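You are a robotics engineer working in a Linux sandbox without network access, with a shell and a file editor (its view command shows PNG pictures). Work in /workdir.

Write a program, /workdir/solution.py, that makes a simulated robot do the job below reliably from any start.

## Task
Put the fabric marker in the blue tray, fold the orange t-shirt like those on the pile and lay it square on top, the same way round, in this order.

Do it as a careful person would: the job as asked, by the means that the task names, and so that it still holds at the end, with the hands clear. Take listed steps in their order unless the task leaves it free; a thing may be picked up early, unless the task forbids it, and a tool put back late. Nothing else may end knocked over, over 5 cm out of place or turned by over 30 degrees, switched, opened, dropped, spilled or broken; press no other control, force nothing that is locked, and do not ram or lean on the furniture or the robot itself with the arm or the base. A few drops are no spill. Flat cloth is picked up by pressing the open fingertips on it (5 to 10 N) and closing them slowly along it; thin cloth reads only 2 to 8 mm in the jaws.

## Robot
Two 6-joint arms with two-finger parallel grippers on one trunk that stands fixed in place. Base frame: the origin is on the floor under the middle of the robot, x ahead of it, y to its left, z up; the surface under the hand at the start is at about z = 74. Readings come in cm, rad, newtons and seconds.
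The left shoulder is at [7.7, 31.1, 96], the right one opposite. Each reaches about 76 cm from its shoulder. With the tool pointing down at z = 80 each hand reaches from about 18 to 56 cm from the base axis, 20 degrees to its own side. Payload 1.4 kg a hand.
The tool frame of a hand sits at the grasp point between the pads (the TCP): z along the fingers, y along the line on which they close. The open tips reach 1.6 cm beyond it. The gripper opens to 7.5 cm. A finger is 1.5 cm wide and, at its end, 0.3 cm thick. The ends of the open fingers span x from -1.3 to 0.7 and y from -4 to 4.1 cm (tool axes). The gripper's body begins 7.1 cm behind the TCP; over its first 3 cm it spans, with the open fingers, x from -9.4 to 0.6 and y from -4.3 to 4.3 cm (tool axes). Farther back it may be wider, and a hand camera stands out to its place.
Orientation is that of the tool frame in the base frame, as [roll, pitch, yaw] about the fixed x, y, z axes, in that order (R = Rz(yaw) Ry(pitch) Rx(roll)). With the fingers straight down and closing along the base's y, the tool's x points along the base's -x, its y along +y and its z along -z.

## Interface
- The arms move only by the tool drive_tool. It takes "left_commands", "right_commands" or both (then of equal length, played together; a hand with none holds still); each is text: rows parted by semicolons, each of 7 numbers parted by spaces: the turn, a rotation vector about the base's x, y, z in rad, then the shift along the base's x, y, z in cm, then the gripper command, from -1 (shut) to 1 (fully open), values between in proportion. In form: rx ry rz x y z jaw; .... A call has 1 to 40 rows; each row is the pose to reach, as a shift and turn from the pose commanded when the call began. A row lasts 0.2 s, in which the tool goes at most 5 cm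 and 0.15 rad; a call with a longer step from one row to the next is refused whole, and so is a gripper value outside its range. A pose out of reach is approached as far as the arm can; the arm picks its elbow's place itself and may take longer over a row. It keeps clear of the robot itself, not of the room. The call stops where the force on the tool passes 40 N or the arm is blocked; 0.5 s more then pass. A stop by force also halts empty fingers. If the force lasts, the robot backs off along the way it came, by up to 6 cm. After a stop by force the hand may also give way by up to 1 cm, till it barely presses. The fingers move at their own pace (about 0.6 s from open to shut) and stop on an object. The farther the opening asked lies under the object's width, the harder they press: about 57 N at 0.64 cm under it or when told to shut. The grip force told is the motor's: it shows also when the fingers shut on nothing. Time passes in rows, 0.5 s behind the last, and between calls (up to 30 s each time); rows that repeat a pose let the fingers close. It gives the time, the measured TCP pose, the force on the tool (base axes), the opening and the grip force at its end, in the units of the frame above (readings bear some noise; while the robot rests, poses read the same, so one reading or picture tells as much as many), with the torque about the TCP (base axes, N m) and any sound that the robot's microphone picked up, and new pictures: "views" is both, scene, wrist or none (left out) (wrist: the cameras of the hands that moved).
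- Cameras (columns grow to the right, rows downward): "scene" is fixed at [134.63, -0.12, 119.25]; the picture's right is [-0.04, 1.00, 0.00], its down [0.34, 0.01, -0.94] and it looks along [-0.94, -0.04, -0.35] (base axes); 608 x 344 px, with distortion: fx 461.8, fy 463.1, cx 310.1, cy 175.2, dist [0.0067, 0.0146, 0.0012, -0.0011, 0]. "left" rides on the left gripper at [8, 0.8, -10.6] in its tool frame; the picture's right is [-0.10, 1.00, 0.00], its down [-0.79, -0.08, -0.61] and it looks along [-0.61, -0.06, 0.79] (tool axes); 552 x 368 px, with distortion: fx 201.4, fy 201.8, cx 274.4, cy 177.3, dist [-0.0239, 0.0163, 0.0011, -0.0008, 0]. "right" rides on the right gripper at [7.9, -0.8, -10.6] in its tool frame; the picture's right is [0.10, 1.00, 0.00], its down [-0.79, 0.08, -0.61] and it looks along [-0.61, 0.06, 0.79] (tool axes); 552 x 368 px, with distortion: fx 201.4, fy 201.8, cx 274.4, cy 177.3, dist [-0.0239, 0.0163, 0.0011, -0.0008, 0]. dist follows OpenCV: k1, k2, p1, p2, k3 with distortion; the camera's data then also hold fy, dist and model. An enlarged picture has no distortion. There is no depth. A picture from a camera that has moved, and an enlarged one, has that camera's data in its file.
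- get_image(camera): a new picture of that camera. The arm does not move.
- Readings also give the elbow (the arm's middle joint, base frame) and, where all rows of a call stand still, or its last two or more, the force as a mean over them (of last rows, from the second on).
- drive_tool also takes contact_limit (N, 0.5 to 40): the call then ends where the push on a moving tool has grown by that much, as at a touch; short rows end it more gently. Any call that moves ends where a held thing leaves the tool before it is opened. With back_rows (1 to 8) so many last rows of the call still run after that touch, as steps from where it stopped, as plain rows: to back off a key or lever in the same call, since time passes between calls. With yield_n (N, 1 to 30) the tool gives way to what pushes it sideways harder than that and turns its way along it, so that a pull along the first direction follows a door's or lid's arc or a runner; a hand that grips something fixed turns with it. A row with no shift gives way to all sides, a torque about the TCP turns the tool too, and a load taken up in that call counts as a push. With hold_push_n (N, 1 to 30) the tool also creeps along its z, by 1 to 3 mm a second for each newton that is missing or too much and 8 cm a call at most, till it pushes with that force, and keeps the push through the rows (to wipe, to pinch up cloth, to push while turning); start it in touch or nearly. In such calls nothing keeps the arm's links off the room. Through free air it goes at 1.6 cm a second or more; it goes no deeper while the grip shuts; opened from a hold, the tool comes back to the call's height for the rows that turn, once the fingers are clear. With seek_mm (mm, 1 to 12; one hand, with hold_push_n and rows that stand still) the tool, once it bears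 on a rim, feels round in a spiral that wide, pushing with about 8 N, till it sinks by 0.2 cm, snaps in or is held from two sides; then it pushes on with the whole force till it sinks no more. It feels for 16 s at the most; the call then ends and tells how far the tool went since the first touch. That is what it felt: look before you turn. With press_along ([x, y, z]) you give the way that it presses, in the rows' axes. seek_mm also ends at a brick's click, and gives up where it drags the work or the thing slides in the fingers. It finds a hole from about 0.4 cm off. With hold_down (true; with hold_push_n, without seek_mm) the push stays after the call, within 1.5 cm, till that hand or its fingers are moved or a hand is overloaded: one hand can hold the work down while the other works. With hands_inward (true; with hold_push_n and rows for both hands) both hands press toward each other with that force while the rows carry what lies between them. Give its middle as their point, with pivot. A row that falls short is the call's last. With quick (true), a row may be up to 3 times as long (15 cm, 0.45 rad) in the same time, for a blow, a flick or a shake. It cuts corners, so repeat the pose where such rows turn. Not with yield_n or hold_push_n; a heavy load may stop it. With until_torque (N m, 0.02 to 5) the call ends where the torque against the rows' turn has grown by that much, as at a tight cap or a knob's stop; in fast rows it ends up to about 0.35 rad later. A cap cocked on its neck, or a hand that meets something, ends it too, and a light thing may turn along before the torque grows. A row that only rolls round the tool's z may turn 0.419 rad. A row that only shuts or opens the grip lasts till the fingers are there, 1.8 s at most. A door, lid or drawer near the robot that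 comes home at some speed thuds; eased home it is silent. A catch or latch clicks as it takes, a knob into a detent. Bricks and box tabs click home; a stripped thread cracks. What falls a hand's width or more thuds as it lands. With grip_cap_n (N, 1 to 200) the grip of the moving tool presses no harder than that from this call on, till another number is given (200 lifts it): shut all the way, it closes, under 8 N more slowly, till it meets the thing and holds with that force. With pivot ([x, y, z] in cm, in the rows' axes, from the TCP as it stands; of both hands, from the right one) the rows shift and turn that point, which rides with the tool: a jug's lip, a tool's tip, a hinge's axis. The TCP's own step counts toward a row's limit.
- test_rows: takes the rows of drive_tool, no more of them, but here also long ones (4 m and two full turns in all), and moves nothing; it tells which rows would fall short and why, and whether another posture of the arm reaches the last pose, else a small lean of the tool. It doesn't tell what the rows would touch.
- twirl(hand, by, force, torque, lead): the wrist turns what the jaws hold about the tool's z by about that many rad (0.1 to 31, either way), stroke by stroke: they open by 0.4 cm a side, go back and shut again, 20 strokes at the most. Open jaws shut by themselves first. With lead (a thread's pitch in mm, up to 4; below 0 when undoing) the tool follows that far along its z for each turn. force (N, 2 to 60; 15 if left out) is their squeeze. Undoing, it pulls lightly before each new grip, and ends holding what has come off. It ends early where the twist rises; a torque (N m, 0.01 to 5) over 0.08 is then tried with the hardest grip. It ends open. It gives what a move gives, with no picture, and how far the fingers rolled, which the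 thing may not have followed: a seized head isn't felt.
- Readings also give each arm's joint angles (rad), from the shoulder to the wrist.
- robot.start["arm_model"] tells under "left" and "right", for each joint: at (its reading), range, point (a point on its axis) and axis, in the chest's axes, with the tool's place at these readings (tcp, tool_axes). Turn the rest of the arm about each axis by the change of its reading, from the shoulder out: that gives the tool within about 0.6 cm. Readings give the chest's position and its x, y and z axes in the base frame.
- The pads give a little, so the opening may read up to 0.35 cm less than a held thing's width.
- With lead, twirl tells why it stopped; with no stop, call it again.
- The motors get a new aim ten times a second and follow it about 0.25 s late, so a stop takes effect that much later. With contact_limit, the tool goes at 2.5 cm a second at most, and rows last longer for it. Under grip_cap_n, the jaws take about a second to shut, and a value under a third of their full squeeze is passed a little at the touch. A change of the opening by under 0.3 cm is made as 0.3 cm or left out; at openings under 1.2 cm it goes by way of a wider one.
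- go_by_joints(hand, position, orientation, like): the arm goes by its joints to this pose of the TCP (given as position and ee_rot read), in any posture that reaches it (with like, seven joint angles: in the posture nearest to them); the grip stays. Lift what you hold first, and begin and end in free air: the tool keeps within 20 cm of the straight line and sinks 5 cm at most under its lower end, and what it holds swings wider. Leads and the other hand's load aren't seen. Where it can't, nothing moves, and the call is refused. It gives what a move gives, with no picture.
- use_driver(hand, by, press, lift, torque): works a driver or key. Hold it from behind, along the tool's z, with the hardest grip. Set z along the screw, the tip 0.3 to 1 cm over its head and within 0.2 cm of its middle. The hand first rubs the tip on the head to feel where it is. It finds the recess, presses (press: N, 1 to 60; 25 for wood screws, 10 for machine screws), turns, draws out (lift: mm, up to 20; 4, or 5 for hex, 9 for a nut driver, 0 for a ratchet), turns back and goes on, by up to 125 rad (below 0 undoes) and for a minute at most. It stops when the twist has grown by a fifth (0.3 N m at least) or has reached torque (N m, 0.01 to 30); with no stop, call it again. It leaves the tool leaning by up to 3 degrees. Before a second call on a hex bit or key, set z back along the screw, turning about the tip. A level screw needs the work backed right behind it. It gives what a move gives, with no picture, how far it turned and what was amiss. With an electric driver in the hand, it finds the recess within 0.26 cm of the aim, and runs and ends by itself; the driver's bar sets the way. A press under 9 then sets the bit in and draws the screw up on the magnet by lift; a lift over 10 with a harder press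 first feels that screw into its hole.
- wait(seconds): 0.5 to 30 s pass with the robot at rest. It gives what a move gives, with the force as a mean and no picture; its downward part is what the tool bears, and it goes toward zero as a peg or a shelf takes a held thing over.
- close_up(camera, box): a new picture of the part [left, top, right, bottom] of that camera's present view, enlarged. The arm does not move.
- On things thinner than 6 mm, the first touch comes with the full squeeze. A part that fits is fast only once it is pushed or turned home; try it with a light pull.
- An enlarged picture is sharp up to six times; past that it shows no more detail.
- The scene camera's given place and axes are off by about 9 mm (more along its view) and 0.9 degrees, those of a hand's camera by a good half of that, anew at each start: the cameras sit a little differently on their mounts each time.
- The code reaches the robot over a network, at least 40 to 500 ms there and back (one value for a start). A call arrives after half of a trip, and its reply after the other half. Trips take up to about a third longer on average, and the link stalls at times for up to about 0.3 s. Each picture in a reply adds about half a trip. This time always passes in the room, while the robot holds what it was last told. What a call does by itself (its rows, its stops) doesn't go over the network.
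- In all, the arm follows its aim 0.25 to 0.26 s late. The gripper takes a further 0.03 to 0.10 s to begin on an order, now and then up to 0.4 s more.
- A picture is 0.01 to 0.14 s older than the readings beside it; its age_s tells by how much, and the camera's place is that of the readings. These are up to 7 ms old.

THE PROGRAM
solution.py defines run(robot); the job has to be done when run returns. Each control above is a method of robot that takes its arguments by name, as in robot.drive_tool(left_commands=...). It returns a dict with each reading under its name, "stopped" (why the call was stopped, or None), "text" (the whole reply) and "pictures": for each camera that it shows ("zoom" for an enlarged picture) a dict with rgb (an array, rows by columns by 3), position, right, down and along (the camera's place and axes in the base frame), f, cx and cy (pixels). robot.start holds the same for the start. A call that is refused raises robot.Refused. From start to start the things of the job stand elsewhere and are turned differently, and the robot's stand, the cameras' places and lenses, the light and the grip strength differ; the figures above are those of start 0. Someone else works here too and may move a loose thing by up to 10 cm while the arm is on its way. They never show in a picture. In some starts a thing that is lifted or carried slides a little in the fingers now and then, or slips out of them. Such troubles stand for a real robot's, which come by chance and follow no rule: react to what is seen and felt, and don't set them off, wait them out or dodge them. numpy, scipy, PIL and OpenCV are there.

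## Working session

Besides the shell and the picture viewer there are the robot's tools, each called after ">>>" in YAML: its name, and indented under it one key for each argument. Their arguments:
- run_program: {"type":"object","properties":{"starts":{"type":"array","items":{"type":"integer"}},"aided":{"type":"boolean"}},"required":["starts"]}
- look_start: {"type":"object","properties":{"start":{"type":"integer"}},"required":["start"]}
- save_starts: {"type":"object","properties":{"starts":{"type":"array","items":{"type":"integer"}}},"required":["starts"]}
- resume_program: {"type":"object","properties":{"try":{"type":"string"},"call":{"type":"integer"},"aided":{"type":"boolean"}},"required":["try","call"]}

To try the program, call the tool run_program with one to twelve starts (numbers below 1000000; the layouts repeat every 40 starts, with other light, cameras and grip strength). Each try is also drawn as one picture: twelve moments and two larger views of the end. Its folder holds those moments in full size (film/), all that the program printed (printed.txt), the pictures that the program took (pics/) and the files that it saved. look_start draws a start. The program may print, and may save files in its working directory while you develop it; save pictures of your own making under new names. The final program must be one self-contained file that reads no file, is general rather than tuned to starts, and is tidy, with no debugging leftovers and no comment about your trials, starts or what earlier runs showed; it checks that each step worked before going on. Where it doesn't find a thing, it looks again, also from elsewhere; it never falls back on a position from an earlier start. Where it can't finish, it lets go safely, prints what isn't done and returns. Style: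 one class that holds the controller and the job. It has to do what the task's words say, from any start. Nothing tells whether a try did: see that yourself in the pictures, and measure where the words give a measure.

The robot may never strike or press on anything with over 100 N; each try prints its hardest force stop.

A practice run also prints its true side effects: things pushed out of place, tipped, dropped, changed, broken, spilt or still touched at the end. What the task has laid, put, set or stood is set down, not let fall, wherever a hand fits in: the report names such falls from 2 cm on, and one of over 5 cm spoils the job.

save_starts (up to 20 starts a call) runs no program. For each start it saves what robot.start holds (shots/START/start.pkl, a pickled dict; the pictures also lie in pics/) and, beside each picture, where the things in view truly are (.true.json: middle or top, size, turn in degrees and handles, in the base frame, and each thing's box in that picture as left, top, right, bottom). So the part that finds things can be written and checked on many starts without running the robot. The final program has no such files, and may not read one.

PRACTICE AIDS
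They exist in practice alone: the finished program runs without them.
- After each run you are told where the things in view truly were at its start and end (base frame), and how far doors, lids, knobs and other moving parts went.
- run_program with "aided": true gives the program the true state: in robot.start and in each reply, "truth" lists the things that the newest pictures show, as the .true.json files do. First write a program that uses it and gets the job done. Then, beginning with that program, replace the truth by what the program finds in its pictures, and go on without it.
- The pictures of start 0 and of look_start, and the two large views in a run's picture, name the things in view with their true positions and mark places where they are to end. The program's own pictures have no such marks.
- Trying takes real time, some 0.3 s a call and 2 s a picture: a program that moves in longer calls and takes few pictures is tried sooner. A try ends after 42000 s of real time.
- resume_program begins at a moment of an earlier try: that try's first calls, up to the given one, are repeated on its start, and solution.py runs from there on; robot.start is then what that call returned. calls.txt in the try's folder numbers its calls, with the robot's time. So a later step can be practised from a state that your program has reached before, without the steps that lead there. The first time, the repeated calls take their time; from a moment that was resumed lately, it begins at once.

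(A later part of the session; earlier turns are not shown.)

```bash
cd /workdir; cat src/a*.py src/b*.py
```

```text
"""Puts the fabric marker in the blue tray, then folds the t-shirt onto the pile.

Lengths are in cm, angles in rad. A hand's pose is the point between its fingertips and
the tool's axes, both in the frame of a map of the table that is made at the start.
"""
import re
from contextlib import suppress
from math import acos, asin, atan2, cos, hypot, pi, sin

import cv2
import numpy as np
from scipy import ndimage
from scipy.spatial.transform import Rotation

HANDS = ("left", "right")
SIDE = {"left": 1, "right": -1}
UP = np.array([0.0, 0.0, 1.0])
DOWN = np.diag([-1.0, 1.0, -1.0])

TABLE = 74.0                            # height of the table top
BENCH = (16.0, 76.0, -54.0, 52.0)       # the part of it in use: x from, to, y from, to
CELLS = 4.0                             # cells per cm in which things are outlined
CLOTH = 0.45                            # thickness of a garment lying flat
MARKER_LENGTH, MARKER_RADIUS, MARKER_CAP = 13.6, 0.85, 4.7
PILE_FRINGE = 0.5                       # how far the pile's layers reach beyond the outline of its top
TRAY_FLOOR, TRAY_RIM = 0.4, 3.0         # heights over the table
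TRAY_INSIDE = np.array([17.0, 7.0])

SHOULDER = {"left": np.array([6.0, 30.0, 96.0]), "right": np.array([6.0, -30.0, 96.0])}
UPPER_ARM, FOREARM, ELBOW_SET, WRIST = 26.4, 25.224, 0.2402, 7.4
WRIST_TO_TCP = np.array([4.4, 0.0, 16.63])
TCP_TO_TIP = 1.6
WRIST_RANGE = 1.96
OPEN = 7.5
STILL_ROWS = 4                          # end a long move, in which an arm may have begun to sway
STIFFNESS = np.array([8000.0, 8000.0, 8000.0, 1000.0, 1000.0, 1000.0])     # N cm / rad
FRICTION_LAG = np.radians([0.28, 0.7, 0.7, 0.5, 0.5, 0.35])
SAG = np.array([0.0, 2.2e-4, 0.0, 6.8e-4, 6.5e-4, 0.0])                   # unread give, rad / cm of lever

# An arm's errors: joint offsets, the tool's shift and turn, the shoulder's shift and tilt, the share of SAG.
ERROR_SPREAD = np.array([0.008] * 3 + [0.05] * 3 + [0.25] * 3 + [0.006] * 3 + [1.0, 1.0, 0.5] + [0.003] * 2 + [0.1])
ERROR_MEAN = np.array([0.0] * 16 + [-0.0155, 1.0]) / ERROR_SPREAD
POSE_NOISE = np.array([0.13] * 3 + [0.005] * 3)


def turn(vector):
    return cv2.Rodrigues(np.asarray(vector, float))[0]


def turn_vector(matrix):
    return Rotation.from_matrix(matrix).as_rotvec()


def unit(angle):
    return np.array([cos(angle), sin(angle), 0.0])


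def wrap(angle, period=2 * pi):
    return (angle + period / 2) % period - period / 2


def tool(yaw, pitch=0.0):
    """Axes of a hand that points down, faces along yaw and has its fingers pitched forward."""
    return turn(UP * yaw) @ turn([0, -pitch, 0]) @ DOWN


def eased(count):
    """Fractions of a way, one for each row, that start and end gently."""
    t = (np.arange(count) + 0.5) / count
    speed = np.minimum(1, np.minimum(t, 1 - t) / min(0.5, 2.5 / count))
    return np.cumsum(speed) / speed.sum()


def around(point, radius):
    return point[0] - radius, point[0] + radius, point[1] - radius, point[1] + radius


def is_bare(tint):
    return (tint.min(axis=-1) > 0.22) & (tint.max(axis=-1) < 1.4 * tint.min(axis=-1))


def is_orange(tint):
    return (tint[..., 0] > 1.7 * tint[..., 2]) & (tint[..., 0] > tint[..., 1])


def is_blue(tint):
    return tint[..., 2] > 1.7 * tint[..., 0]


class Failed(Exception):
    """A step cannot be finished."""


class ShirtFolder:
    def __init__(self, robot):
        self.robot = robot
        self.last = robot.start
        self.sift = cv2.SIFT_create(contrastThreshold=0.012, edgeThreshold=8)
        self.map_views = []
        self.scene_pose = self.shirt = self.pile = None
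        self.finger_mask, self.table_colour = {}, {}
        self.mount_shift = {hand: np.zeros(3) for hand in HANDS}
        self.arm_error = {hand: ERROR_MEAN for hand in HANDS}
        self.sightings = {hand: [] for hand in HANDS}
        self.commanded, self.goal, self.joints, self.drag, self.trim = {}, {}, {}, {}, {}
        self.not_reached = {}
        for hand in HANDS:
            self.take_over(hand, self.last[hand + "_grip_width"])

    # ---------------------------------------------------------------- kinematics

    @staticmethod
    def inverse(hand, tcp, axes):
        """Joint angles for a pose of the TCP, or None where it is too far."""
        x, y, z = tcp - axes @ WRIST_TO_TCP - SHOULDER[hand]
        heading = atan2(y, x)
        local = turn(-UP * heading) @ axes
        pitch = atan2(local[0, 2], -local[2, 2])
        out, high = hypot(x, y) - 2 - WRIST * sin(pitch), z + WRIST * cos(pitch)
        span = hypot(out, high)
        if not 2 < span < UPPER_ARM + FOREARM:
            return None
        upper = atan2(high, out) + acos((UPPER_ARM ** 2 + span ** 2 - FOREARM ** 2) / (2 * UPPER_ARM * span))
        fore = atan2(high - UPPER_ARM * sin(upper), out - UPPER_ARM * cos(upper)) - ELBOW_SET
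        roll = asin(np.clip(local[1, 2], -1, 1))
        rest = (turn([0, -pitch, 0]) @ turn([roll, 0, 0]) @ DOWN).T @ local
        return np.array([heading, pi / 2 - upper, upper - fore, pi / 2 + fore - pitch, roll,
                         atan2(rest[1, 0], rest[0, 0])])

    @staticmethod
    def forward(hand, q):
        upper = pi / 2 - q[1]
        fore = upper - q[2]
        pitch = pi / 2 + fore - q[3]
        out = 2 + UPPER_ARM * cos(upper) + FOREARM * cos(fore + ELBOW_SET) + WRIST * sin(pitch)
        high = UPPER_ARM * sin(upper) + FOREARM * sin(fore + ELBOW_SET) - WRIST * cos(pitch)
        axes = turn(UP * q[0]) @ turn([0, -pitch, 0]) @ turn([q[4], 0, 0]) @ DOWN @ turn(UP * q[5])
        return SHOULDER[hand] + unit(q[0]) * out + UP * high + axes @ WRIST_TO_TCP, axes

    def jacobian(self, hand, q):
        tcp, axes = self.forward(hand, q)
        columns = []
        for step in np.eye(6) * 1e-4:
            moved, turned = self.forward(hand, q + step)
            spin = turned @ axes.T
            columns.append([*(moved - tcp), spin[2, 1], spin[0, 2], spin[1, 0]])
        return np.array(columns).T / 1e-4

    def in_reach(self, hand, tip, axes, margin=0.08):
        """An arm whose wrist leans farther out than it reads is not to be trusted near full stretch."""
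        q = self.inverse(hand, tip - axes[:, 2] * TCP_TO_TIP, axes)
        bend = 0.4 + 3 * max(0, -self.arm_error[hand][3] * ERROR_SPREAD[3])
        return q is not None and min(2.05 - q[1], q[2] - bend, 3.0 - q[2], 1.53 - abs(q[3]), 1.53 - abs(q[4])) > margin

    @staticmethod
    def leaned(hand, tip, axes, angle):
        """The axes with the fingers leaned away from the shoulder."""
        away = tip - SHOULDER[hand]
        return turn(np.array([away[1], -away[0], 0]) / hypot(*away[:2]) * angle) @ axes

    def lean_needed(self, hand, tip, axes, least=0.0):
        def first(angles):
            return next((a for a in angles if self.in_reach(hand, tip, self.leaned(hand, tip, axes, a))), None)
        rough = first(np.arange(least, 1.6, 0.12))
        if rough is None:
            raise Failed(f"the {hand} hand cannot reach {np.round(tip).tolist()}")
        return rough if rough == least else first(rough - 0.02 * np.arange(5, -1, -1))

    # ---------------------------------------------------------------- where the hands truly are

    def reading(self, hand):
        return (np.array(self.last[hand + "_position"], float),
                Rotation.from_euler("xyz", self.last[hand + "_ee_rot"]).as_matrix())

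    def error_terms(self, hand, q):
        """How each of an arm's errors, as large as its spread, shifts and turns the TCP."""
        tcp, axes = self.forward(hand, q)
        terms = np.zeros((6, len(ERROR_SPREAD)))
        terms[:, :6] = jacobian = self.jacobian(hand, q)
        terms[:3, 6:9] = terms[3:, 9:12] = axes
        terms[:3, 12:15] = np.eye(3)
        x, y, z = tcp - SHOULDER[hand]
        terms[:, 15:17] = [[0, z], [-z, 0], [y, -x], [1, 0], [0, 1], [0, 0]]
        terms[:, 17] = jacobian @ (-jacobian[2] * SAG)
        return terms * ERROR_SPREAD

    def true_pose(self, hand):
        """The fingertips' place and the tool's axes now."""
        tcp, axes = self.reading(hand)
        error = self.error_terms(hand, self.read_joints(hand)) @ self.arm_error[hand]
        axes = turn(error[3:]) @ axes
        return tcp + error[:3] + axes[:, 2] * TCP_TO_TIP, axes

    def read_joints(self, hand):
        q = self.inverse(hand, *self.reading(hand))
        return self.joints[hand] if q is None else q

    def motor_pose(self, hand, tip, axes, least_lean=0.0, error=np.zeros(6)):
        """The joint angles to read for a true pose, the lean and the twist that it takes to be in
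        reach, and the arm's error there."""
        twist = 0.0
        for _ in range(2 if error.any() else 3):
            read_axes = turn(-error[3:]) @ axes @ turn(UP * twist)
            lean = self.lean_needed(hand, tip - error[:3], read_axes, least_lean)
            read_axes = self.leaned(hand, tip - error[:3], read_axes, lean)
            tcp = tip - error[:3] - read_axes[:, 2] * TCP_TO_TIP
            q = self.inverse(hand, tcp, read_axes)
            for _ in range(3):
                excess = q[5] - np.clip(q[5], -WRIST_RANGE, WRIST_RANGE)
                twisted = self.inverse(hand, tcp, read_axes @ turn(UP * -excess)) if excess else None
                if twisted is not None:
                    q, read_axes, twist = twisted, read_axes @ turn(UP * -excess), twist - excess
            error = self.error_terms(hand, q) @ self.arm_error[hand]
            error[:3] += np.cross(error[3:], read_axes[:, 2] * TCP_TO_TIP)
        return q, lean, twist, error

    def reaches(self, hand, tip, axes):
        """Whether the hand can take this pose as it is."""
        try:
            q, lean, _, _ = self.motor_pose(hand, tip, axes)
        except Failed:
            return False
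        return lean == 0 and abs(q[5]) < WRIST_RANGE - 0.05

    def is_clear(self, hand, tip, axes, push):
        """Whether the robot itself is out of the way when the hand pushes down at this pose."""
        q = self.motor_pose(hand, tip, axes)[0]
        row = (*self.forward(hand, self.pushing(hand, q, push)), self.goal[hand][2])
        return "fall short" not in self.robot.test_rows(**{hand + "_commands": self.as_text(hand, [row])})["text"]

    # ---------------------------------------------------------------- motion

    def shortfalls(self):
        """The hands that fell short in the last call, each with the row's number and the distance."""
        found = {hand: re.search(r"\(row (\d+):.*?short by ([\d.]+)", str(value))
                 for key, value in self.last.items() for hand in HANDS if key.startswith(hand) and "reach" in key}
        return {hand: (int(match[1]), float(match[2])) if match else (1, 99.0) for hand, match in found.items()}

    def last_aim(self, hand, rows):
        """The pose that stays commanded when a call has ended with a row that fell short."""
        short = self.shortfalls()
        number = min(row for row, _ in short.values())
        before, row = ([(*self.commanded[hand], 0.0)] + rows)[number - 1:number + 1]
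        missed = short[hand][1] / (np.linalg.norm(row[0] - before[0]) + 1e-3) if hand in short else 0
        return self.between(before, row, [max(1 - missed, 0.1)])[0][:2]

    def aim_after_stop(self, hand):
        """The pose that is commanded after a stop. A blocked arm may have swayed on, so it is told that pose anew."""
        if "blocked" in self.last["stopped"]:
            with suppress(self.robot.Refused):
                self.robot.go_by_joints(hand=hand, position=self.last[hand + "_position"],
                                        orientation=self.last[hand + "_ee_rot"], like=self.last[hand + "_joint angles"])
        return self.reading(hand)

    def take_over(self, hand, width, aim=None):
        """Plan on from where the hand is."""
        self.commanded[hand] = aim or self.reading(hand)
        self.joints[hand] = self.read_joints(hand)
        self.drag[hand], self.trim[hand] = np.zeros(6), np.zeros(3)
        self.goal[hand] = (*self.true_pose(hand), width)

    def motor_path(self, hand, path, push):
        """TCP commands for a path: leaned where it is far, and with the arm's errors, its
        friction and its give under a downward push allowed for."""
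        tips, leans, errors = [], [], [np.zeros(6)]
        for (before, _, _), (tip, axes, _) in zip([self.goal[hand]] + path, path):
            self.trim[hand] = self.trim[hand] * np.exp(-np.linalg.norm(tip - before) / 40)
            tips.append(tip + self.trim[hand])
            _, lean, _, error = self.motor_pose(hand, tips[-1], axes, 0.0, errors[-1])
            leans.append(lean)
            errors.append(error)
        index = np.arange(len(path))
        leans = (np.array(leans) - 0.06 * abs(index[:, None] - index)).max(axis=1)
        pushes = np.interp(np.linspace(0, 1, len(path)), np.linspace(0, 1, np.size(push)), np.ravel(push))
        commands = []
        for tip, (_, axes, width), lean, error, force in zip(tips, path, leans, errors[1:], pushes):
            q = self.motor_pose(hand, tip, axes, lean, error)[0]
            self.drag[hand] = np.clip(self.drag[hand] + (q - self.joints[hand]) / 0.004, -1, 1)
            self.joints[hand] = q
            commands.append((*self.forward(hand, self.pushing(hand, q + FRICTION_LAG * self.drag[hand], force)), width))
        return commands

    def pushing(self, hand, q, force):
        return q - force * self.jacobian(hand, q)[2] / STIFFNESS if force else q

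    @staticmethod
    def between(a, b, parts):
        spin = turn_vector(b[1] @ a[1].T)
        return [(a[0] + (b[0] - a[0]) * t, turn(spin * t) @ a[1], a[2] + (b[2] - a[2]) * t) for t in parts]

    def row_size(self, hand, a, b, step, angle, joint_angle):
        """The way between two poses, in rows of at most this step, turn and turn of a joint."""
        size = max(np.linalg.norm(b[0] - a[0]) / step, np.linalg.norm(turn_vector(b[1] @ a[1].T)) / angle)
        joints = [self.inverse(hand, *pose[:2]) for pose in (a, b)] if joint_angle else [None]
        return size if any(q is None for q in joints) else max(size, abs(joints[1] - joints[0]).max() / joint_angle)

    def subdivided(self, begin, paths, step, angle, joint_angle=None):
        """The hands' paths in step with each other, in rows within these limits. With a limit for
        the joints, they also start and end gently."""
        length = max(len(path) for path in paths.values())
        rows, now = {hand: [] for hand in paths}, dict(begin)
        for i in range(length):
            then = {hand: path[min(i, len(path) - 1)] for hand, path in paths.items()}
            size = max(self.row_size(hand, now[hand], then[hand], step, angle, joint_angle) for hand in paths)
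            count = max(1, int(np.ceil(size - 1e-6)))
            parts = list(range(1, count + 1))
            if joint_angle and size > 0.45:
                parts += [0.35] * (i == 0) + [count - 0.45, count - 0.13] * (i == length - 1)
            for hand in paths:
                rows[hand] += self.between(now[hand], then[hand], np.sort(parts) / count)
< truncated lines 311-449 >
...or axis in (0, 1):
            unlike[abs(a["xy"][:, None, axis] - b["xy"][:, axis]) > within] = 4
        best, each = unlike.argmin(axis=1), np.arange(len(unlike))
        first, second = np.partition(unlike, 1, axis=1)[:, :2].T
        sure = (unlike.argmin(axis=0)[best] == each) & (first < 0.7 * second) & (first < 0.35)
        i, j = each[sure], best[sure]
        if len(i) < 10:
            return [], []
        fits = cv2.findHomography(a["xy"][i], b["xy"][j], cv2.RANSAC, 0.3)[1]
        if fits is None or fits.sum() < 10:
            return [], []
        return i[fits[:, 0] > 0], j[fits[:, 0] > 0]

    @staticmethod
    def on_table(place, directions):
        return place + directions * ((TABLE - place[..., 2]) / directions[..., 2])[..., None]

    @staticmethod
    def fit(misses, count, rounds):
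        """Robust least squares on pixel misses, for unknowns with a prior spread of one.
        Gives the unknowns, what the pixels alone know of them, and the misses' sizes."""
        x = np.zeros(count)
        for _ in range(rounds):
            miss = misses(x)
            size = np.linalg.norm(miss, axis=1)
            weight = 0.7 / np.sqrt(1 + (size / max(1.5 * np.median(size), 0.5)) ** 2)[:, None]
            slope = np.stack([((misses(x + step) - miss) * weight).ravel() for step in np.eye(count) * 1e-3], 1) / 1e-3
            known = slope.T @ slope
            x = x - np.linalg.solve(known + np.eye(count), slope.T @ (miss * weight).ravel() + x)
        return x, known, np.linalg.norm(misses(x), axis=1)

    # ---------------------------------------------------------------- calibration

    def hand_view(self, hand):
        view = self.new_view(self.robot.get_image(camera=hand)["pictures"][hand], hand)
        tcp, axes = self.reading(hand)
        view.update(tcp=tcp, tool=axes, terms=self.error_terms(hand, self.read_joints(hand)),
                    mount=(axes.T @ (view["place"] - tcp), axes.T @ view["axes"]))
        return view

    def camera_pose(self, view, error):
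        """Where a hand's camera is when the TCP is off its reading by this shift and turn."""
        axes = turn(error[3:]) @ view["tool"]
        return (view["tcp"] + error[:3] + axes @ (view["mount"][0] + self.mount_shift[view["camera"]]),
                axes @ view["mount"][1])

    def scene_view(self, box=BENCH, heights=(TABLE, TABLE + 8)):
        """An enlarged scene picture of a part of the bench."""
        whole = self.new_view(self.robot.start["pictures"]["scene"], "scene")
        if self.scene_pose:
            whole["place"], whole["axes"] = self.scene_pose
        corners = self.project(whole, np.array([[x, y, z] for x in box[:2] for y in box[2:] for z in heights], float))
        size = whole["rgb"].shape[1::-1]
        low, high = np.clip(corners.min(axis=0), 0, np.subtract(size, 20)), np.clip(corners.max(axis=0), 20, size)
        reply = self.robot.close_up(camera="scene", box=[int(v) for v in (*low, *high)])
        view = self.new_view(reply["pictures"]["zoom"], "scene")
        view["place"], view["axes"] = whole["place"], whole["axes"]
        return view

    def find_fingers(self, hand, views):
        """Mask the open fingers in a hand's camera, and place the camera by their tips."""
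        view = views[0]
        light = np.max([cv2.GaussianBlur(v["rgb"].max(axis=2).astype(np.float32), (0, 0), 0.7)
                        / np.percentile(v["rgb"].max(axis=2), 75) for v in views], axis=0)
        dark = cv2.morphologyEx((light < 0.62).astype(np.uint8), cv2.MORPH_OPEN, np.ones((2, 2)))
        tips = np.array([[0.3, -3.95, TCP_TO_TIP], [0.3, 3.95, TCP_TO_TIP]])
        expected = self.project(view, view["tcp"] + tips @ view["tool"].T)
        middle, level = expected.mean(axis=0).astype(int)
        dark[:level - 50] = 0
        dark[level + 125:, middle - 110:middle + 110] = 1
        parts = cv2.connectedComponents(dark)[1]
        gripper = np.logical_or.accumulate(parts == parts[-1, middle], axis=0)
        self.finger_mask[hand] = cv2.dilate(gripper.astype(np.uint8), np.ones((9, 9))) > 0
        tops, seen = (~gripper).sum(axis=0), []
        for u in expected[:, 0].astype(int):
            columns = np.arange(u - 40, u + 41)
            seen.append([columns[tops[columns] <= tops[columns].min() + 2].mean(), tops[columns].min()])
        offsets = seen - expected
        if abs(offsets).max() < 38 and (abs(offsets[0] - offsets[1]) < (36, 12)).all():
            rays = self.rays(view, seen)

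            def misses(x):
                local = (tips - view["mount"][0] - 1.2 * x) @ view["mount"][1]
                return (local[:, :2] / local[:, 2:] - rays[:, :2]) * view["lens"][0, 0]
            self.mount_shift[hand] = 1.2 * self.fit(misses, 3, 3)[0]

    def adjust(self, views, misses, rounds):
        """Place views, the hands' first, as the arms' errors and the scene camera's allow,
        so that their misses in pixels are least. Gives the misses' sizes."""
        common = 6 + 2 * len(ERROR_MEAN)

        def placed(x):
            for k, view in enumerate(views):
                if view["camera"] in HANDS:
                    arm_error = ERROR_MEAN + x[6:common].reshape(2, -1)[HANDS.index(view["camera"])]
                    error = view["terms"] @ arm_error + x[common:].reshape(-1, 6)[k] * POSE_NOISE
                    place, axes = self.camera_pose(view, error)
                    yield {**view, "place": place, "axes": axes, "error": error}
                else:
                    yield {**view, "place": view["place"] + 0.8 * x[:3], "axes": turn(0.01 * x[3:6]) @ view["axes"]}

        count = common + 6 * sum(view["camera"] in HANDS for view in views)
        x, _, sizes = self.fit(lambda x: misses(list(placed(x))), count, rounds)
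        for view, new in zip(views, list(placed(x))):
            view.update(new)
        return sizes

    def accept(self, view, doubt):
        """Take a placed view as a measure of its arm's errors, or of the scene camera's place."""
        hand = view["camera"]
        if hand in HANDS:
            self.note_sighting(view, view["error"], np.diag((doubt * POSE_NOISE) ** 2))
            self.goal[hand] = (*self.true_pose(hand), self.goal[hand][2])
        else:
            self.scene_pose = view["place"], view["axes"]

    def make_map(self, views):
        """Adjust all cameras and both arms' errors until the views agree on the table's specks."""
        for view in views:
            self.find_specks(view)
        links = []
        for a in range(len(views)):
            for b in range(a):
                shared = list(zip(*self.common_specks(views[a], views[b], 9.0)))
                links += [(a, b, views[a]["specks"]["rays"][i], views[b]["specks"]["rays"][j])
                          for i, j in shared[::len(shared) // 40 + 1]]
        if len(links) < 100:
            return False
        first, second, first_rays, second_rays = (np.array(column) for column in zip(*links))
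        source, target = np.r_[first, second], np.r_[second, first]
        source_rays, target_rays = np.r_[first_rays, second_rays], np.r_[second_rays, first_rays]
        focal = np.array([min(view["lens"][0, 0], 700) for view in views])
        reach = [np.linalg.norm(self.on_table(views[k]["place"], views[k]["axes"] @ ray) - views[k]["place"]) ** 2
                 / (views[k]["place"][2] - TABLE) / focal[k] for k, ray in zip(source, source_rays)]
        sharper = np.array(reach) <= np.roll(reach, len(links))
        source, target, source_rays, target_rays = (a[sharper] for a in (source, target, source_rays, target_rays))

        def misses(placed):
            places, axes = (np.array([view[key] for view in placed]) for key in ("place", "axes"))
            points = self.on_table(places[source], np.einsum("nij,nj->ni", axes[source], source_rays))
            local = np.einsum("nij,ni->nj", axes[target], points - places[target])
            return (local[:, :2] / local[:, 2:] - target_rays[:, :2]) * focal[target, None]

        sizes = self.adjust(views, misses, 7)
        if np.median(sizes) > 1.2:
            return False
        for k, view in enumerate(views):
            if ((source == k) | (target == k))[sizes < 1.5].sum() >= 25:
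                self.find_specks(view)
                self.map_views.append(view)
                self.accept(view, 0.0)
        return True

    def edge_distances(self, view):
        """How far each pixel lies outside orange cloth; less than zero inside it."""
        cloth = ndimage.binary_fill_holes(is_orange((view["rgb"] + 1.0) / self.table_colour[view["camera"]]))
        cloth = ndimage.binary_opening(cloth, np.ones((3, 3)))
        free = np.pad(~self.finger_mask.get(view["camera"], cloth & False), 1)
        free = ndimage.binary_erosion(free, iterations=3)[1:-1, 1:-1]
        inner, outer = cloth & ~ndimage.binary_erosion(cloth), ~cloth & ndimage.binary_dilation(cloth)
        return np.where(cloth, 0.5 - ndimage.distance_transform_edt(~(outer & free)),
                        ndimage.distance_transform_edt(~(inner & free)) - 0.5)

    def align_by_shirt(self, views):
        """Calibrate a camera that is too glaring to show specks by the flat shirt's outline."""
        points = self.shirt["points"]
        cells = np.round((points[:, :2] - points[:, :2].min(axis=0)) * CELLS).astype(int) + 1
        mask = np.zeros(cells.max(axis=0) + 2, bool)
        mask[tuple(cells.T)] = True
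        outline = points[~ndimage.binary_erosion(mask)[tuple(cells.T)]][::5]
        distances = [self.edge_distances(view) for view in views]
        for rounds in (8, 6):
            shown = [outline[self.sample(view, outline[None])[1][0]] for view in views]

            def misses(placed):
                return 0.5 * np.concatenate([
                    ndimage.map_coordinates(distance, self.project(view, seen).T[::-1], order=1, mode="nearest")
                    for view, seen, distance in zip(placed, shown, distances)])[:, None]
            sizes = self.adjust(views, misses, rounds)
        if np.median(sizes) > 1.0:
            raise Failed(f"the {views[0]['camera']} camera shows too little of the table")
        for view in views:
            self.accept(view, 1.0)

    def note_sighting(self, view, error, doubt):
        """Refit an arm's errors with one more measurement of them."""
        hand = view["camera"]
        weight = np.linalg.inv(doubt + np.diag(POSE_NOISE ** 2))
        self.sightings[hand].append((view["terms"].T @ weight @ view["terms"], view["terms"].T @ weight @ error))
        known, pull = (sum(column) for column in zip(*self.sightings[hand]))
        self.arm_error[hand] = np.linalg.solve(known + np.eye(len(pull)), pull + ERROR_MEAN)

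    def sight(self, view):
        """Place a hand's view on the map. Gives the arm's error there and the doubt in it, or None."""
        expected = view["terms"] @ self.arm_error[view["camera"]]
        view["place"], view["axes"] = self.camera_pose(view, expected)
        self.find_specks(view)
        points, rays = [], []
        for other in self.map_views:
            i, j = self.common_specks(view, other, 6.0)
            if len(i):
                points += list(self.on_table(other["place"], other["specks"]["rays"][j] @ other["axes"].T))
                rays += list(view["specks"]["rays"][i])
        if len(points) < 20:
            return None
        points, rays, spread = np.array(points), np.array(rays), np.array([0.5] * 3 + [0.02] * 3)

        def misses(x):
            place, axes = self.camera_pose(view, expected + x * spread)
            local = (points - place) @ axes
            return (local[:, :2] / local[:, 2:] - rays[:, :2]) * view["lens"][0, 0] * 0.5
        x, known, sizes = self.fit(misses, 6, 4)
        if np.median(sizes) > 1.0:
            return None
        view["place"], view["axes"] = self.camera_pose(view, expected + x * spread)
        view["surprise"] = np.linalg.norm((x * spread)[:3])
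        return expected + x * spread, np.linalg.inv(known + 0.01 * np.eye(6)) * np.outer(spread, spread)

    def look(self, hand):
        """A picture from a hand, placed on the map; it also refines the arm's errors. An arm that
        is seen far off may still be swaying, and is given time."""
        view = self.hand_view(hand)
        sighting = self.sight(view)
        if sighting and view["surprise"] > 0.9:
            self.last = self.robot.wait(seconds=1.0)
            view = self.hand_view(hand)
            sighting = self.sight(view)
        if sighting and view["surprise"] < 2.0:
            self.note_sighting(view, *sighting)
        return view

    # Stops of the left and the right hand from which they see the whole bench: x, y, z, yaw, pitch.
    SURVEY = [((33, 38, 98, 0.0, 0.15), (31, -27, 100, 1.4, -0.15)),
              ((46, 32, 96, -1.3, 0.0), (49, -34, 96, 0.0, 0.2)),
              ((43, 14, 96, -1.1, 0.05), (42, -16, 96, 1.3, 0.05)),
              ((31, 14, 95, 0.6, -0.1), (30, -20, 95, -0.3, -0.1))]

    def rest_pose(self, hand):
        return np.array([27.0, 45.0 * SIDE[hand], 99.0]), tool(0.3 * SIDE[hand]), OPEN

    def rest(self, *hands):
        self.must_move(**{hand: [self.rest_pose(hand)] for hand in hands})

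    def tour(self, take_view, shift=(0, 0, 0)):
        """Pictures of the whole bench from both hands, which end at rest."""
        views = []
        for stops in self.SURVEY:
            self.must_move(**{hand: [(np.add(stop[:3], shift), tool(*stop[3:]), OPEN)]
                              for hand, stop in zip(HANDS, stops)})
            views += [take_view(hand) for hand in HANDS]
        self.rest(*HANDS)
        return views + [take_view(hand) for hand in HANDS]

    def scene_views(self):
        middle = (BENCH[2] + BENCH[3]) / 2
        return [self.scene_view((*BENCH[:2], *span)) for span in ((BENCH[2], middle + 8), (middle - 8, BENCH[3]))]

    def survey(self):
        """Look over the bench with all cameras, calibrate them and the arms on it, and find the shirt."""
        for shift in ((0, 0, 0), (3, 0, -2), (-2, 0, 2)):
            views = self.tour(self.hand_view, shift) + self.scene_views()
            by_camera = {camera: [view for view in views if view["camera"] == camera] for camera in (*HANDS, "scene")}
            for camera, own in by_camera.items():
                if camera in HANDS:
                    self.find_fingers(camera, own)
                self.find_table_colour(own)
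            if self.make_map(views):
                break
        else:
            raise Failed("the pictures of the table do not agree")
        self.shirt = self.search("shirt", self.find_shirt, self.map_views)
        for own in by_camera.values():
            loose = [view for view in own if not any(view is other for other in self.map_views)]
            if len(loose) > len(own) / 2:
                self.align_by_shirt(loose)
        return views
```

```bash
cd /workdir; cat src/c*.py
```

```text
    # ---------------------------------------------------------------- finding things

    def tints(self, view, points):
        """Colours as parts of the bare table's, and which of the points the view shows."""
        colours, shown = self.sample(view, points)
        return (colours + 1) / self.table_colour[view["camera"]], shown

    @staticmethod
    def sharpness(view, points):
        rays = view["place"] - points
        return min(view["lens"][0, 0], 700) * rays[..., 2] ** 2 / (rays ** 2).sum(axis=-1) ** 1.5

    def blend(self, views, points):
        """The views' tints at a grid of points, each weighed by how sharply it shows them."""
        total, weights = 0, 1e-12
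        for view in views:
            tints, shown = self.tints(view, points)
            weight = shown * self.sharpness(view, points) ** 3
            total, weights = total + tints * weight[..., None], weights + weight
        return (total / weights[..., None]).astype(np.float32), weights > 1e-9

    @staticmethod
    def hull(mask):
        """The convex hull of a mask's largest cluster."""
        mask = ndimage.binary_opening(mask, np.ones((2, 2)))
        labels, count = ndimage.label(ndimage.binary_dilation(mask, np.ones((9, 9))))
        filled = np.zeros(mask.shape, np.uint8)
        if count:
            cells = np.argwhere(mask & (labels == np.bincount(labels[mask]).argmax()))
            cv2.fillConvexPoly(filled, cv2.convexHull(cells[:, ::-1].astype(np.int32)), 1)
        return filled > 0

    def patches(self, views, box, heights, has_colour, share=0.6, convex=False):
        """The patches that have a colour at all these heights in that share of the views,
        each as its points, the largest first."""
        mask = True
        for height in heights:
            points = self.grid(box, height, CELLS)
            hits = count = 0
            for view in views:
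                tints, shown = self.tints(view, points)
                coloured = self.hull(shown & has_colour(tints)) if convex else has_colour(tints)
                hits, count = hits + (shown & coloured), count + (shown & (coloured | (tints.max(axis=2) > 0.35)))
            mask = mask & (hits > share * count)
        mask = ndimage.binary_opening(ndimage.binary_fill_holes(mask), np.ones((5, 5)))
        labels, count = ndimage.label(mask)
        return sorted((points[labels == k + 1] for k in range(count)), key=len, reverse=True)

    @staticmethod
    def rectangle(points, angle):
        """Middle, length and width of a patch that lies along this angle."""
        axes = np.array([unit(angle), unit(angle + pi / 2), UP])
        local = points @ axes.T
        spans = []
        for along, across in ((0, 1), (1, 0)):
            lanes = np.round(local[:, across]).astype(int)
            lanes -= lanes.min()
            index = np.unique(lanes)
            spans.append([np.percentile(ndimage.minimum(local[:, along], lanes, index), 30),
                          np.percentile(ndimage.maximum(local[:, along], lanes, index), 70)])
        return np.r_[np.mean(spans, axis=1), local[0, 2]] @ axes, *(np.ptp(spans, axis=1) + 1 / CELLS)

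    @staticmethod
    def mirror_axis(points, angles):
        """Of these angles, the one about which a patch is most alike on both sides, and how alike."""
        xy = (points[:, :2] - points[:, :2].mean(axis=0)) * CELLS
        half = int(np.ceil(np.linalg.norm(xy, axis=1).max())) + 3
        origin = xy[0] - np.round(xy[0]) - half
        mask = np.zeros((2 * half + 1,) * 2, np.float32)
        mask[tuple(np.round(xy - origin).astype(int).T)] = 1
        likeness = []
        for angle in angles:
            across = unit(angle + pi / 2)[:2]
            mirrored = xy[::3] - 2 * np.outer(xy[::3] @ across, across)
            likeness.append(ndimage.map_coordinates(mask, (mirrored - origin).T, order=1).mean())
        return angles[np.argmax(likeness)], max(likeness)

    @staticmethod
    def long_axis(points):
        _, size, degrees = cv2.minAreaRect(points[:, :2].astype(np.float32))
        return np.radians(degrees) + (size[0] < size[1]) * pi / 2

    def find_shirt(self, views):
        """The flat shirt: the middle of its hem, its angle toward the collar, and its measures."""
        found = self.patches(views, BENCH, [TABLE + CLOTH / 2], is_orange)
        if not found or len(found[0]) < 1150 * CELLS ** 2:
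            return None
        points = found[0]
        angle = self.mirror_axis(points, np.arange(0, pi, 0.04))[0]
        angle, likeness = self.mirror_axis(points, angle + np.arange(-0.04, 0.04, 0.003))
        middle = points.mean(axis=0)
        u, v = (points - middle) @ unit(angle), (points - middle) @ unit(angle + pi / 2)
        if u[abs(v) > 0.9 * abs(v).max()].mean() < 0:
            angle, u, v = angle + pi, -u, -v
        hem = np.median([u[abs(v - lane) < 0.5].min() for lane in range(-10, 11, 2)])
        if likeness < 0.95:
            return None
        collar = np.percentile(u, 99.9)
        return {"points": points, "hem": middle + unit(angle) * hem, "angle": wrap(angle), "u": u - hem, "v": v,
                "length": collar - hem, "half_span": np.ptp(v) / 2,
                "chest": self.texture(views, middle + unit(angle) * (collar - 11), angle, (9, 6))[0]}

    def texture(self, views, middle, angle, half_size):
        """The fine pattern of a level rectangle."""
        local = self.grid((-half_size[0], half_size[0], -half_size[1], half_size[1]), 0.0, CELLS)
        tints, shown = self.blend(views, middle + local @ turn(UP * angle).T)
        light = tints[..., 0] + tints[..., 1]
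        level = np.log(np.where(shown, light, np.median(light[shown]) if shown.any() else 1))
        return cv2.GaussianBlur(level, (0, 0), 1) - cv2.GaussianBlur(level, (0, 0), 5), shown

    def height_of(self, views, middle, angle, half_size, heights):
        """The height at which the views agree best on the pattern of a level rectangle."""
        scores = []
        for height in heights:
            seen = [self.texture([view], np.r_[middle[:2], height], angle, half_size) for view in views]
            seen = [pattern * shown for pattern, shown in seen if shown.mean() > 0.4]
            seen = [pattern / (np.linalg.norm(pattern) + 1e-6) for pattern in seen]
            scores.append(((sum(seen) ** 2).sum() - len(seen)) / len(seen) / (len(seen) - 1) if len(seen) > 1 else 0)
        return heights[np.argmax(scores)], max(scores)

    def find_chest(self, views, middle, angle):
        """How well the shirt's collar and print show on a level rectangle, and where from its middle."""
        pattern = self.texture(views, middle, angle, (14, 11))[0]
        match = cv2.matchTemplate(pattern, self.shirt["chest"], cv2.TM_CCOEFF_NORMED)
        return match.max(), np.array(np.unravel_index(match.argmax(), match.shape)) / CELLS - 5

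    def find_pile(self, views, box=BENCH):
        """The pile's top: its middle, its angle toward the collar, its length and its width."""
        found = [points for points in self.patches(views, box, [TABLE + 1.5], is_orange, 0.75)
                 if 200 < len(points) / CELLS ** 2 < 750]
        if not found:
            return None
        middle, angle = found[0].mean(axis=0), self.long_axis(found[0])
        top, agreement = self.height_of(views, middle, angle, (8, 7), TABLE + np.arange(1.5, 16, 0.5))
        top = self.height_of(views, middle, angle, (8, 7), top + np.arange(-0.4, 0.5, 0.1))[0]
        found = self.patches(views, around(middle, 18), [top - 0.8], is_orange, 0.85)
        if agreement < 0.15 or not found:
            return None
        points, angle = found[0], self.long_axis(found[0])
        middle = np.r_[points.mean(axis=0)[:2], top]
        angles = angle + np.arange(4) * pi / 2
        angle = angles[np.argmax([self.find_chest(views, middle, a)[0] for a in angles])]
        angle = self.mirror_axis(points, angle + np.arange(-0.12, 0.12, 0.005))[0]
        middle, length, width = self.rectangle(points, angle)
        return {"points": points, "middle": np.r_[middle[:2], top], "angle": wrap(angle),
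                "length": length, "width": width}

    def find_tray(self, views):
        box = (BENCH[0], BENCH[1] + 4, BENCH[2] - 6, BENCH[3])
        found = self.patches(views, box, [TABLE, TABLE + TRAY_RIM], is_blue, convex=True)
        if not found or len(found[0]) < 90 * CELLS ** 2:
            return None
        angle = self.long_axis(found[0])
        middle, length, width = self.rectangle(found[0], angle)
        return {"points": found[0], "middle": np.r_[middle[:2], TABLE + TRAY_FLOOR], "angle": angle,
                "length": length, "width": width}

    def marker_scores(self, view, joints, angles):
        """How well a view shows the marker lying along each angle with its cap's edge at each point,
        and whether all its parts stand out there."""
        ahead = np.c_[np.cos(angles), np.sin(angles), 0 * angles]
        beside = np.cross(ahead, view["place"] - joints)
        beside /= np.linalg.norm(beside, axis=1, keepdims=True)
        facing = np.cross(beside, ahead)

        def strip(begin, end, *offsets):
            """The mean levels of the colours along lines on or beside the marker."""
            lines = [joints + beside * offset + facing * max(0, MARKER_RADIUS ** 2 - offset ** 2) ** 0.5
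                     for offset in offsets]
            points = [line + ahead * along for line in lines for along in np.linspace(begin, end, 2 + int(end - begin))]
            tints, shown = self.tints(view, np.array(points))
            count = np.where(shown.mean(axis=0) >= 0.5, shown.sum(axis=0), np.nan)
            return (np.log(tints + 0.1) * shown[..., None]).sum(axis=0) / count[:, None]

        end = MARKER_LENGTH - MARKER_CAP - 0.5
        barrel, cap = strip(0.6, end, -0.5, 0, 0.5), strip(-3.8, -0.6, -0.5, 0.5)
        white, black = barrel.min(axis=1), cap.max(axis=1)
        flanks = white - np.array([strip(0.6, end, offset).min(axis=1) for offset in (-1.15, 1.15)])
        edge = (strip(0.2, 0.9, 0) - strip(-0.9, -0.2, 0)).min(axis=1)
        apart = np.min([abs(strip(-3.8, -0.6, offset) - cap).max(axis=1) for offset in (-1.7, 1.7)], axis=0)
        uneven = np.maximum(abs(strip(0.6, 3, -0.5, 0, 0.5) - barrel), abs(strip(-1.6, -0.6, -0.5, 0.5) - cap))
        scores = np.minimum(flanks.mean(axis=0), 0.6) + 0.3 * (white - black + edge) + 0.3 * np.minimum(apart, 0.5)
        distinct = ((flanks.min(axis=0) > 0.04) & (flanks.mean(axis=0) > 0.22)
                    & (white - black > 0.7) & (edge > 0.5) & (apart > 0.3)
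                    & (uneven.max(axis=1) < 0.25) & (np.ptp(barrel, axis=1) < 0.2) & (np.ptp(cap, axis=1) < 0.35))
        return np.nan_to_num(scores), distinct

    def fit_marker(self, view, cap):
        """The marker whose cap a view shows near this point, or None."""
        joint, angle = cap, 0.0
        for turns, shifts, sidesteps in ((np.arange(0, 2 * pi, 0.09), np.arange(0, 5, 0.6), np.arange(-2, 3) * 0.4),
                                         (np.arange(-5, 6) * 0.02, np.arange(-4, 5) * 0.15, np.arange(-4, 5) * 0.1)):
            angles, along, aside = (a.ravel() for a in np.meshgrid(angle + turns, shifts, sidesteps))
            joints = joint + np.c_[along * np.cos(angles) - aside * np.sin(angles),
                                   along * np.sin(angles) + aside * np.cos(angles), 0 * angles]
            scores, distinct = self.marker_scores(view, joints, angles)
            best = scores.argmax()
            joint, angle = joints[best], angles[best]
        middle = joint + unit(angle) * (MARKER_LENGTH / 2 - MARKER_CAP) - UP * MARKER_RADIUS
        return {"middle": middle, "angle": angle, "score": scores[best]} if distinct[best] else None

    def find_marker(self, views, box=BENCH, floor=TABLE):
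        """The marker, known by a black cap with a white barrel behind it."""
        scale = 6.0
        points = self.grid(box, floor + MARKER_RADIUS, scale)
        tints, shown = self.blend(views, points)
        tints = cv2.blur(tints, (3, 3))
        grey = shown & (tints.max(axis=2) < 1.7 * tints.min(axis=2))
        caps = []
        for limit in (0.35, 0.48, 0.62):
            labels, count = ndimage.label(ndimage.binary_opening(grey & (tints.max(axis=2) < limit), np.ones((5, 5))))
            for blob in (points[labels == k + 1] for k in range(count)):
                if 4 < len(blob) / scale ** 2 < 30 and all(np.linalg.norm(blob.mean(axis=0) - cap) > 1 for cap in caps):
                    caps.append(blob.mean(axis=0))
        found = []
        for cap in caps:
            showing = [view for view in views if self.sample(view, cap[None, None])[1].all()]
            fits = (self.fit_marker(view, cap) for view in sorted(showing, key=lambda v: -self.sharpness(v, cap))[:2])
            found.append(next(filter(None, fits), None))
        return max(filter(None, found), key=lambda marker: marker["score"], default=None)

    def search(self, name, find, views=None):
        """Find a thing in these views or, failing that, in new ones from all over the bench."""
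        found = views and find(views)
        for shift in ((0, 0, 0), (4, 0, 3)):
            found = found or find(self.tour(self.look, shift) + self.scene_views())
        if not found:
            raise Failed(f"the {name} was not found")
        return found

    def still_there(self, cloth, views):
        """Whether new views show cloth within 1 cm of wherever it was found."""
        points = cloth["points"][::len(cloth["points"]) // 3000 + 1]
        tints, shown = self.blend(views, points + np.array([unit(k * pi / 4) for k in range(8)])[:, None])
        missing = (shown & ~is_orange(tints) & (tints.max(axis=2) > 0.5)).all(axis=0)
        return missing.sum() <= 0.01 * shown.all(axis=0).sum()
```

```bash
cd /workdir; sed -n 305,369p src/a_base.py; sed -n 1,85p src/b_see.py
```

```text
            count = max(1, int(np.ceil(size - 1e-6)))
            parts = list(range(1, count + 1))
            if joint_angle and size > 0.45:
                parts += [0.35] * (i == 0) + [count - 0.45, count - 0.13] * (i == length - 1)
            for hand in paths:
                rows[hand] += self.between(now[hand], then[hand], np.sort(parts) / count)
            now = then
        return rows

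    def as_text(self, hand, rows):
        tcp, axes = self.commanded[hand]
        return "; ".join(" ".join(f"{v:.4f}" for v in (*turn_vector(r @ axes.T), *(p - tcp),
                                                      np.clip(2 * w / OPEN - 1, -1, 1))) for p, r, w in rows)

    def move(self, step, push, **paths):
        """Take the hands through their waypoints (tip, axes, opening); None keeps a value.
        Tells whether they got there."""
        for hand, path in paths.items():
            filled = [self.goal[hand]]
            for point in path:
                filled.append(tuple(old if new is None else new for old, new in zip(filled[-1], point)))
            paths[hand] = [(np.asarray(tip, float), axes, width) for tip, axes, width in filled[1:]]
        paths = self.subdivided(self.goal, paths, step, 0.13)
        commands = {hand: self.motor_path(hand, path, push) for hand, path in paths.items()}
        begin = {hand: (*self.commanded[hand], self.goal[hand][2]) for hand in paths}
        rows = self.subdivided(begin, commands, 4.95, 0.149, 0.22)
        if any(np.linalg.norm(path[-1][0] - self.goal[hand][0]) > 10 for hand, path in paths.items()):
            rows = {hand: own + own[-1:] * STILL_ROWS for hand, own in rows.items()}
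        for first in range(0, len(next(iter(rows.values()))), 40):
            part = {hand: all_rows[first:first + 40] for hand, all_rows in rows.items()}
            self.last = self.robot.drive_tool(**{hand + "_commands": self.as_text(hand, part[hand]) for hand in part})
            if self.last["stopped"] or self.shortfalls():
                gaps = [[row[0] for row in path] - self.true_pose(hand)[0] for hand, path in paths.items()]
                done = int(np.linalg.norm(gaps, axis=2).sum(axis=0).argmin())
                self.not_reached = {hand: path[min(done + 1, len(path) - 1):] for hand, path in paths.items()}
                for hand in paths:
                    aim = self.aim_after_stop(hand) if self.last["stopped"] else self.last_aim(hand, part[hand])
                    self.take_over(hand, paths[hand][done][2], aim)
                return False
            for hand in paths:
                self.commanded[hand] = part[hand][-1][:2]
        for hand in paths:
            self.goal[hand] = paths[hand][-1]
        return True

    def must_move(self, step=4.0, push=0.0, slack=0.0, **paths):
        """As move, but it may end short by the slack. What a stop leaves of the way is tried once
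        more, slowly, unless force stopped it."""
        for speed in (step, min(step, 1.5)):
            if self.move(speed, push, **paths):
                return
            paths = self.not_reached
            if all(np.linalg.norm(path[-1][0] - self.goal[hand][0]) < slack for hand, path in paths.items()):
                return
            if "force" in str(self.last["stopped"]):
                break
        raise Failed(f"an arm did not get through ({self.last['stopped'] or 'it fell short'})")

    def settle(self, *hands):
        """Let the next moves make up for what the soft arms miss of their goals."""
        for hand in hands:
            self.trim[hand] = self.trim[hand] + np.clip(self.goal[hand][0] - self.true_pose(hand)[0], -1.5, 1.5)

    def opening(self, hand):
        return self.last[hand + "_grip_width"]
    # ---------------------------------------------------------------- pictures

    @staticmethod
    def new_view(picture, camera):
        u, _, vt = np.linalg.svd(np.array([picture["right"], picture["down"], picture["along"]], float).T)
        lens = np.array([[picture["f"], 0, picture["cx"]], [0, picture.get("fy", picture["f"]), picture["cy"]],
                         [0, 0, 1]], float)
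        return {"camera": camera, "rgb": np.ascontiguousarray(picture["rgb"]), "lens": lens,
                "dist": np.array(picture.get("dist", [0] * 5), float),
                "place": np.array(picture["position"], float), "axes": u @ vt}

    @staticmethod
    def project(view, points):
        """Pixels of points; far outside the picture for those behind or beside the camera."""
        local = (points - view["place"]) @ view["axes"]
        depth = np.maximum(local[..., 2], 1e-3)
        x, y = np.clip(local[..., 0] / depth, -3, 3), np.clip(local[..., 1] / depth, -3, 3)
        k1, k2, p1, p2, k3 = view["dist"]
        r = x * x + y * y
        gain = 1 + r * (k1 + r * (k2 + r * k3))
        gain = np.where(r < 3.5, gain, 1)
        u = x * gain + 2 * p1 * x * y + p2 * (r + 2 * x * x)
        v = y * gain + 2 * p2 * x * y + p1 * (r + 2 * y * y)
        (fx, _, cx), (_, fy, cy) = view["lens"][:2]
        return np.stack([np.where(local[..., 2] > 0, fx * u + cx, -99), fy * v + cy], -1)

    @staticmethod
    def rays(view, pixels):
        flat = cv2.undistortPoints(np.array(pixels, float).reshape(-1, 1, 2), view["lens"], view["dist"])
        return np.c_[flat.reshape(-1, 2), np.ones(len(flat))]

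    @staticmethod
    def grid(box, height, scale):
        """Points of a level rectangle; rows run along x and columns along y."""
        x, y = np.meshgrid(np.arange(box[0], box[1], 1 / scale), np.arange(box[2], box[3], 1 / scale), indexing="ij")
        return np.stack([x, y, np.full_like(x, height)], -1)

    def sample(self, view, points):
        """The view's colours at a grid of points, and which of them it shows."""
        pixels = self.project(view, points).astype(np.float32)
        free = np.ones(view["rgb"].shape[:2], np.uint8)
        if view["camera"] in self.finger_mask:
            free[self.finger_mask[view["camera"]]] = 0
        free[[0, 1, -2, -1]] = free[:, [0, 1, -2, -1]] = 0
        return (cv2.remap(view["rgb"], pixels, None, cv2.INTER_LINEAR).astype(np.float32),
                cv2.remap(free, pixels, None, cv2.INTER_NEAREST) > 0)

    def find_table_colour(self, views):
        """The colour that the bare table has in a camera; it is the palest thing in its views."""
        samples = (self.sample(view, self.grid(BENCH, TABLE, 1.0)) for view in views)
        colours = np.concatenate([colours[shown] for colours, shown in samples]) + 1
        palest = colours[colours.min(axis=1) >= np.percentile(colours.min(axis=1), 80)]
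        self.table_colour[views[0]["camera"]] = np.median(colours[is_bare(colours / np.median(palest, axis=0))], axis=0)

    def find_specks(self, view):
        """Note the marks of the bare table top, described as seen from straight above."""
        scale = 7.0
        colours, shown = self.sample(view, self.grid(BENCH, TABLE, scale))
        level = np.log(cv2.cvtColor(colours, cv2.COLOR_RGB2GRAY) + 8)
        detail = np.clip(128 + 250 * (level - cv2.blur(cv2.blur(level, (29, 29)), (29, 29))), 0, 255).astype(np.uint8)
        bare = shown & is_bare(cv2.blur(colours, (5, 5)) / self.table_colour[view["camera"]])
        points = self.sift.detect(detail, cv2.erode(bare.astype(np.uint8), np.ones((7, 7))))
        points = list({(round(p.pt[0]), round(p.pt[1]), round(p.size)): p for p in points if p.size > 2.6}.values())
        for point in points:
            point.angle = 0
        view["specks"] = None
        if len(points) >= 12:
            points, marks = self.sift.compute(detail, points)
            xy = np.array([p.pt[::-1] for p in points]) / scale + [BENCH[0], BENCH[2]]
            view["specks"] = {"xy": xy, "marks": marks / (np.linalg.norm(marks, axis=1, keepdims=True) + 1e-6),
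                              "rays": self.rays(view, self.project(view, np.c_[xy, np.full(len(xy), TABLE)]))}

    @staticmethod
    def common_specks(a, b, within):
        """Indices of the specks that two views share."""
        a, b = a["specks"], b["specks"]
        if a is None or b is None:
            return [], []
        unlike = 2 - 2 * a["marks"] @ b["marks"].T
        for axis in (0, 1):
            unlike[abs(a["xy"][:, None, axis] - b["xy"][:, axis]) > within] = 4
        best, each = unlike.argmin(axis=1), np.arange(len(unlike))
        first, second = np.partition(unlike, 1, axis=1)[:, :2].T
        sure = (unlike.argmin(axis=0)[best] == each) & (first < 0.7 * second) & (first < 0.35)
        i, j = each[sure], best[sure]
```

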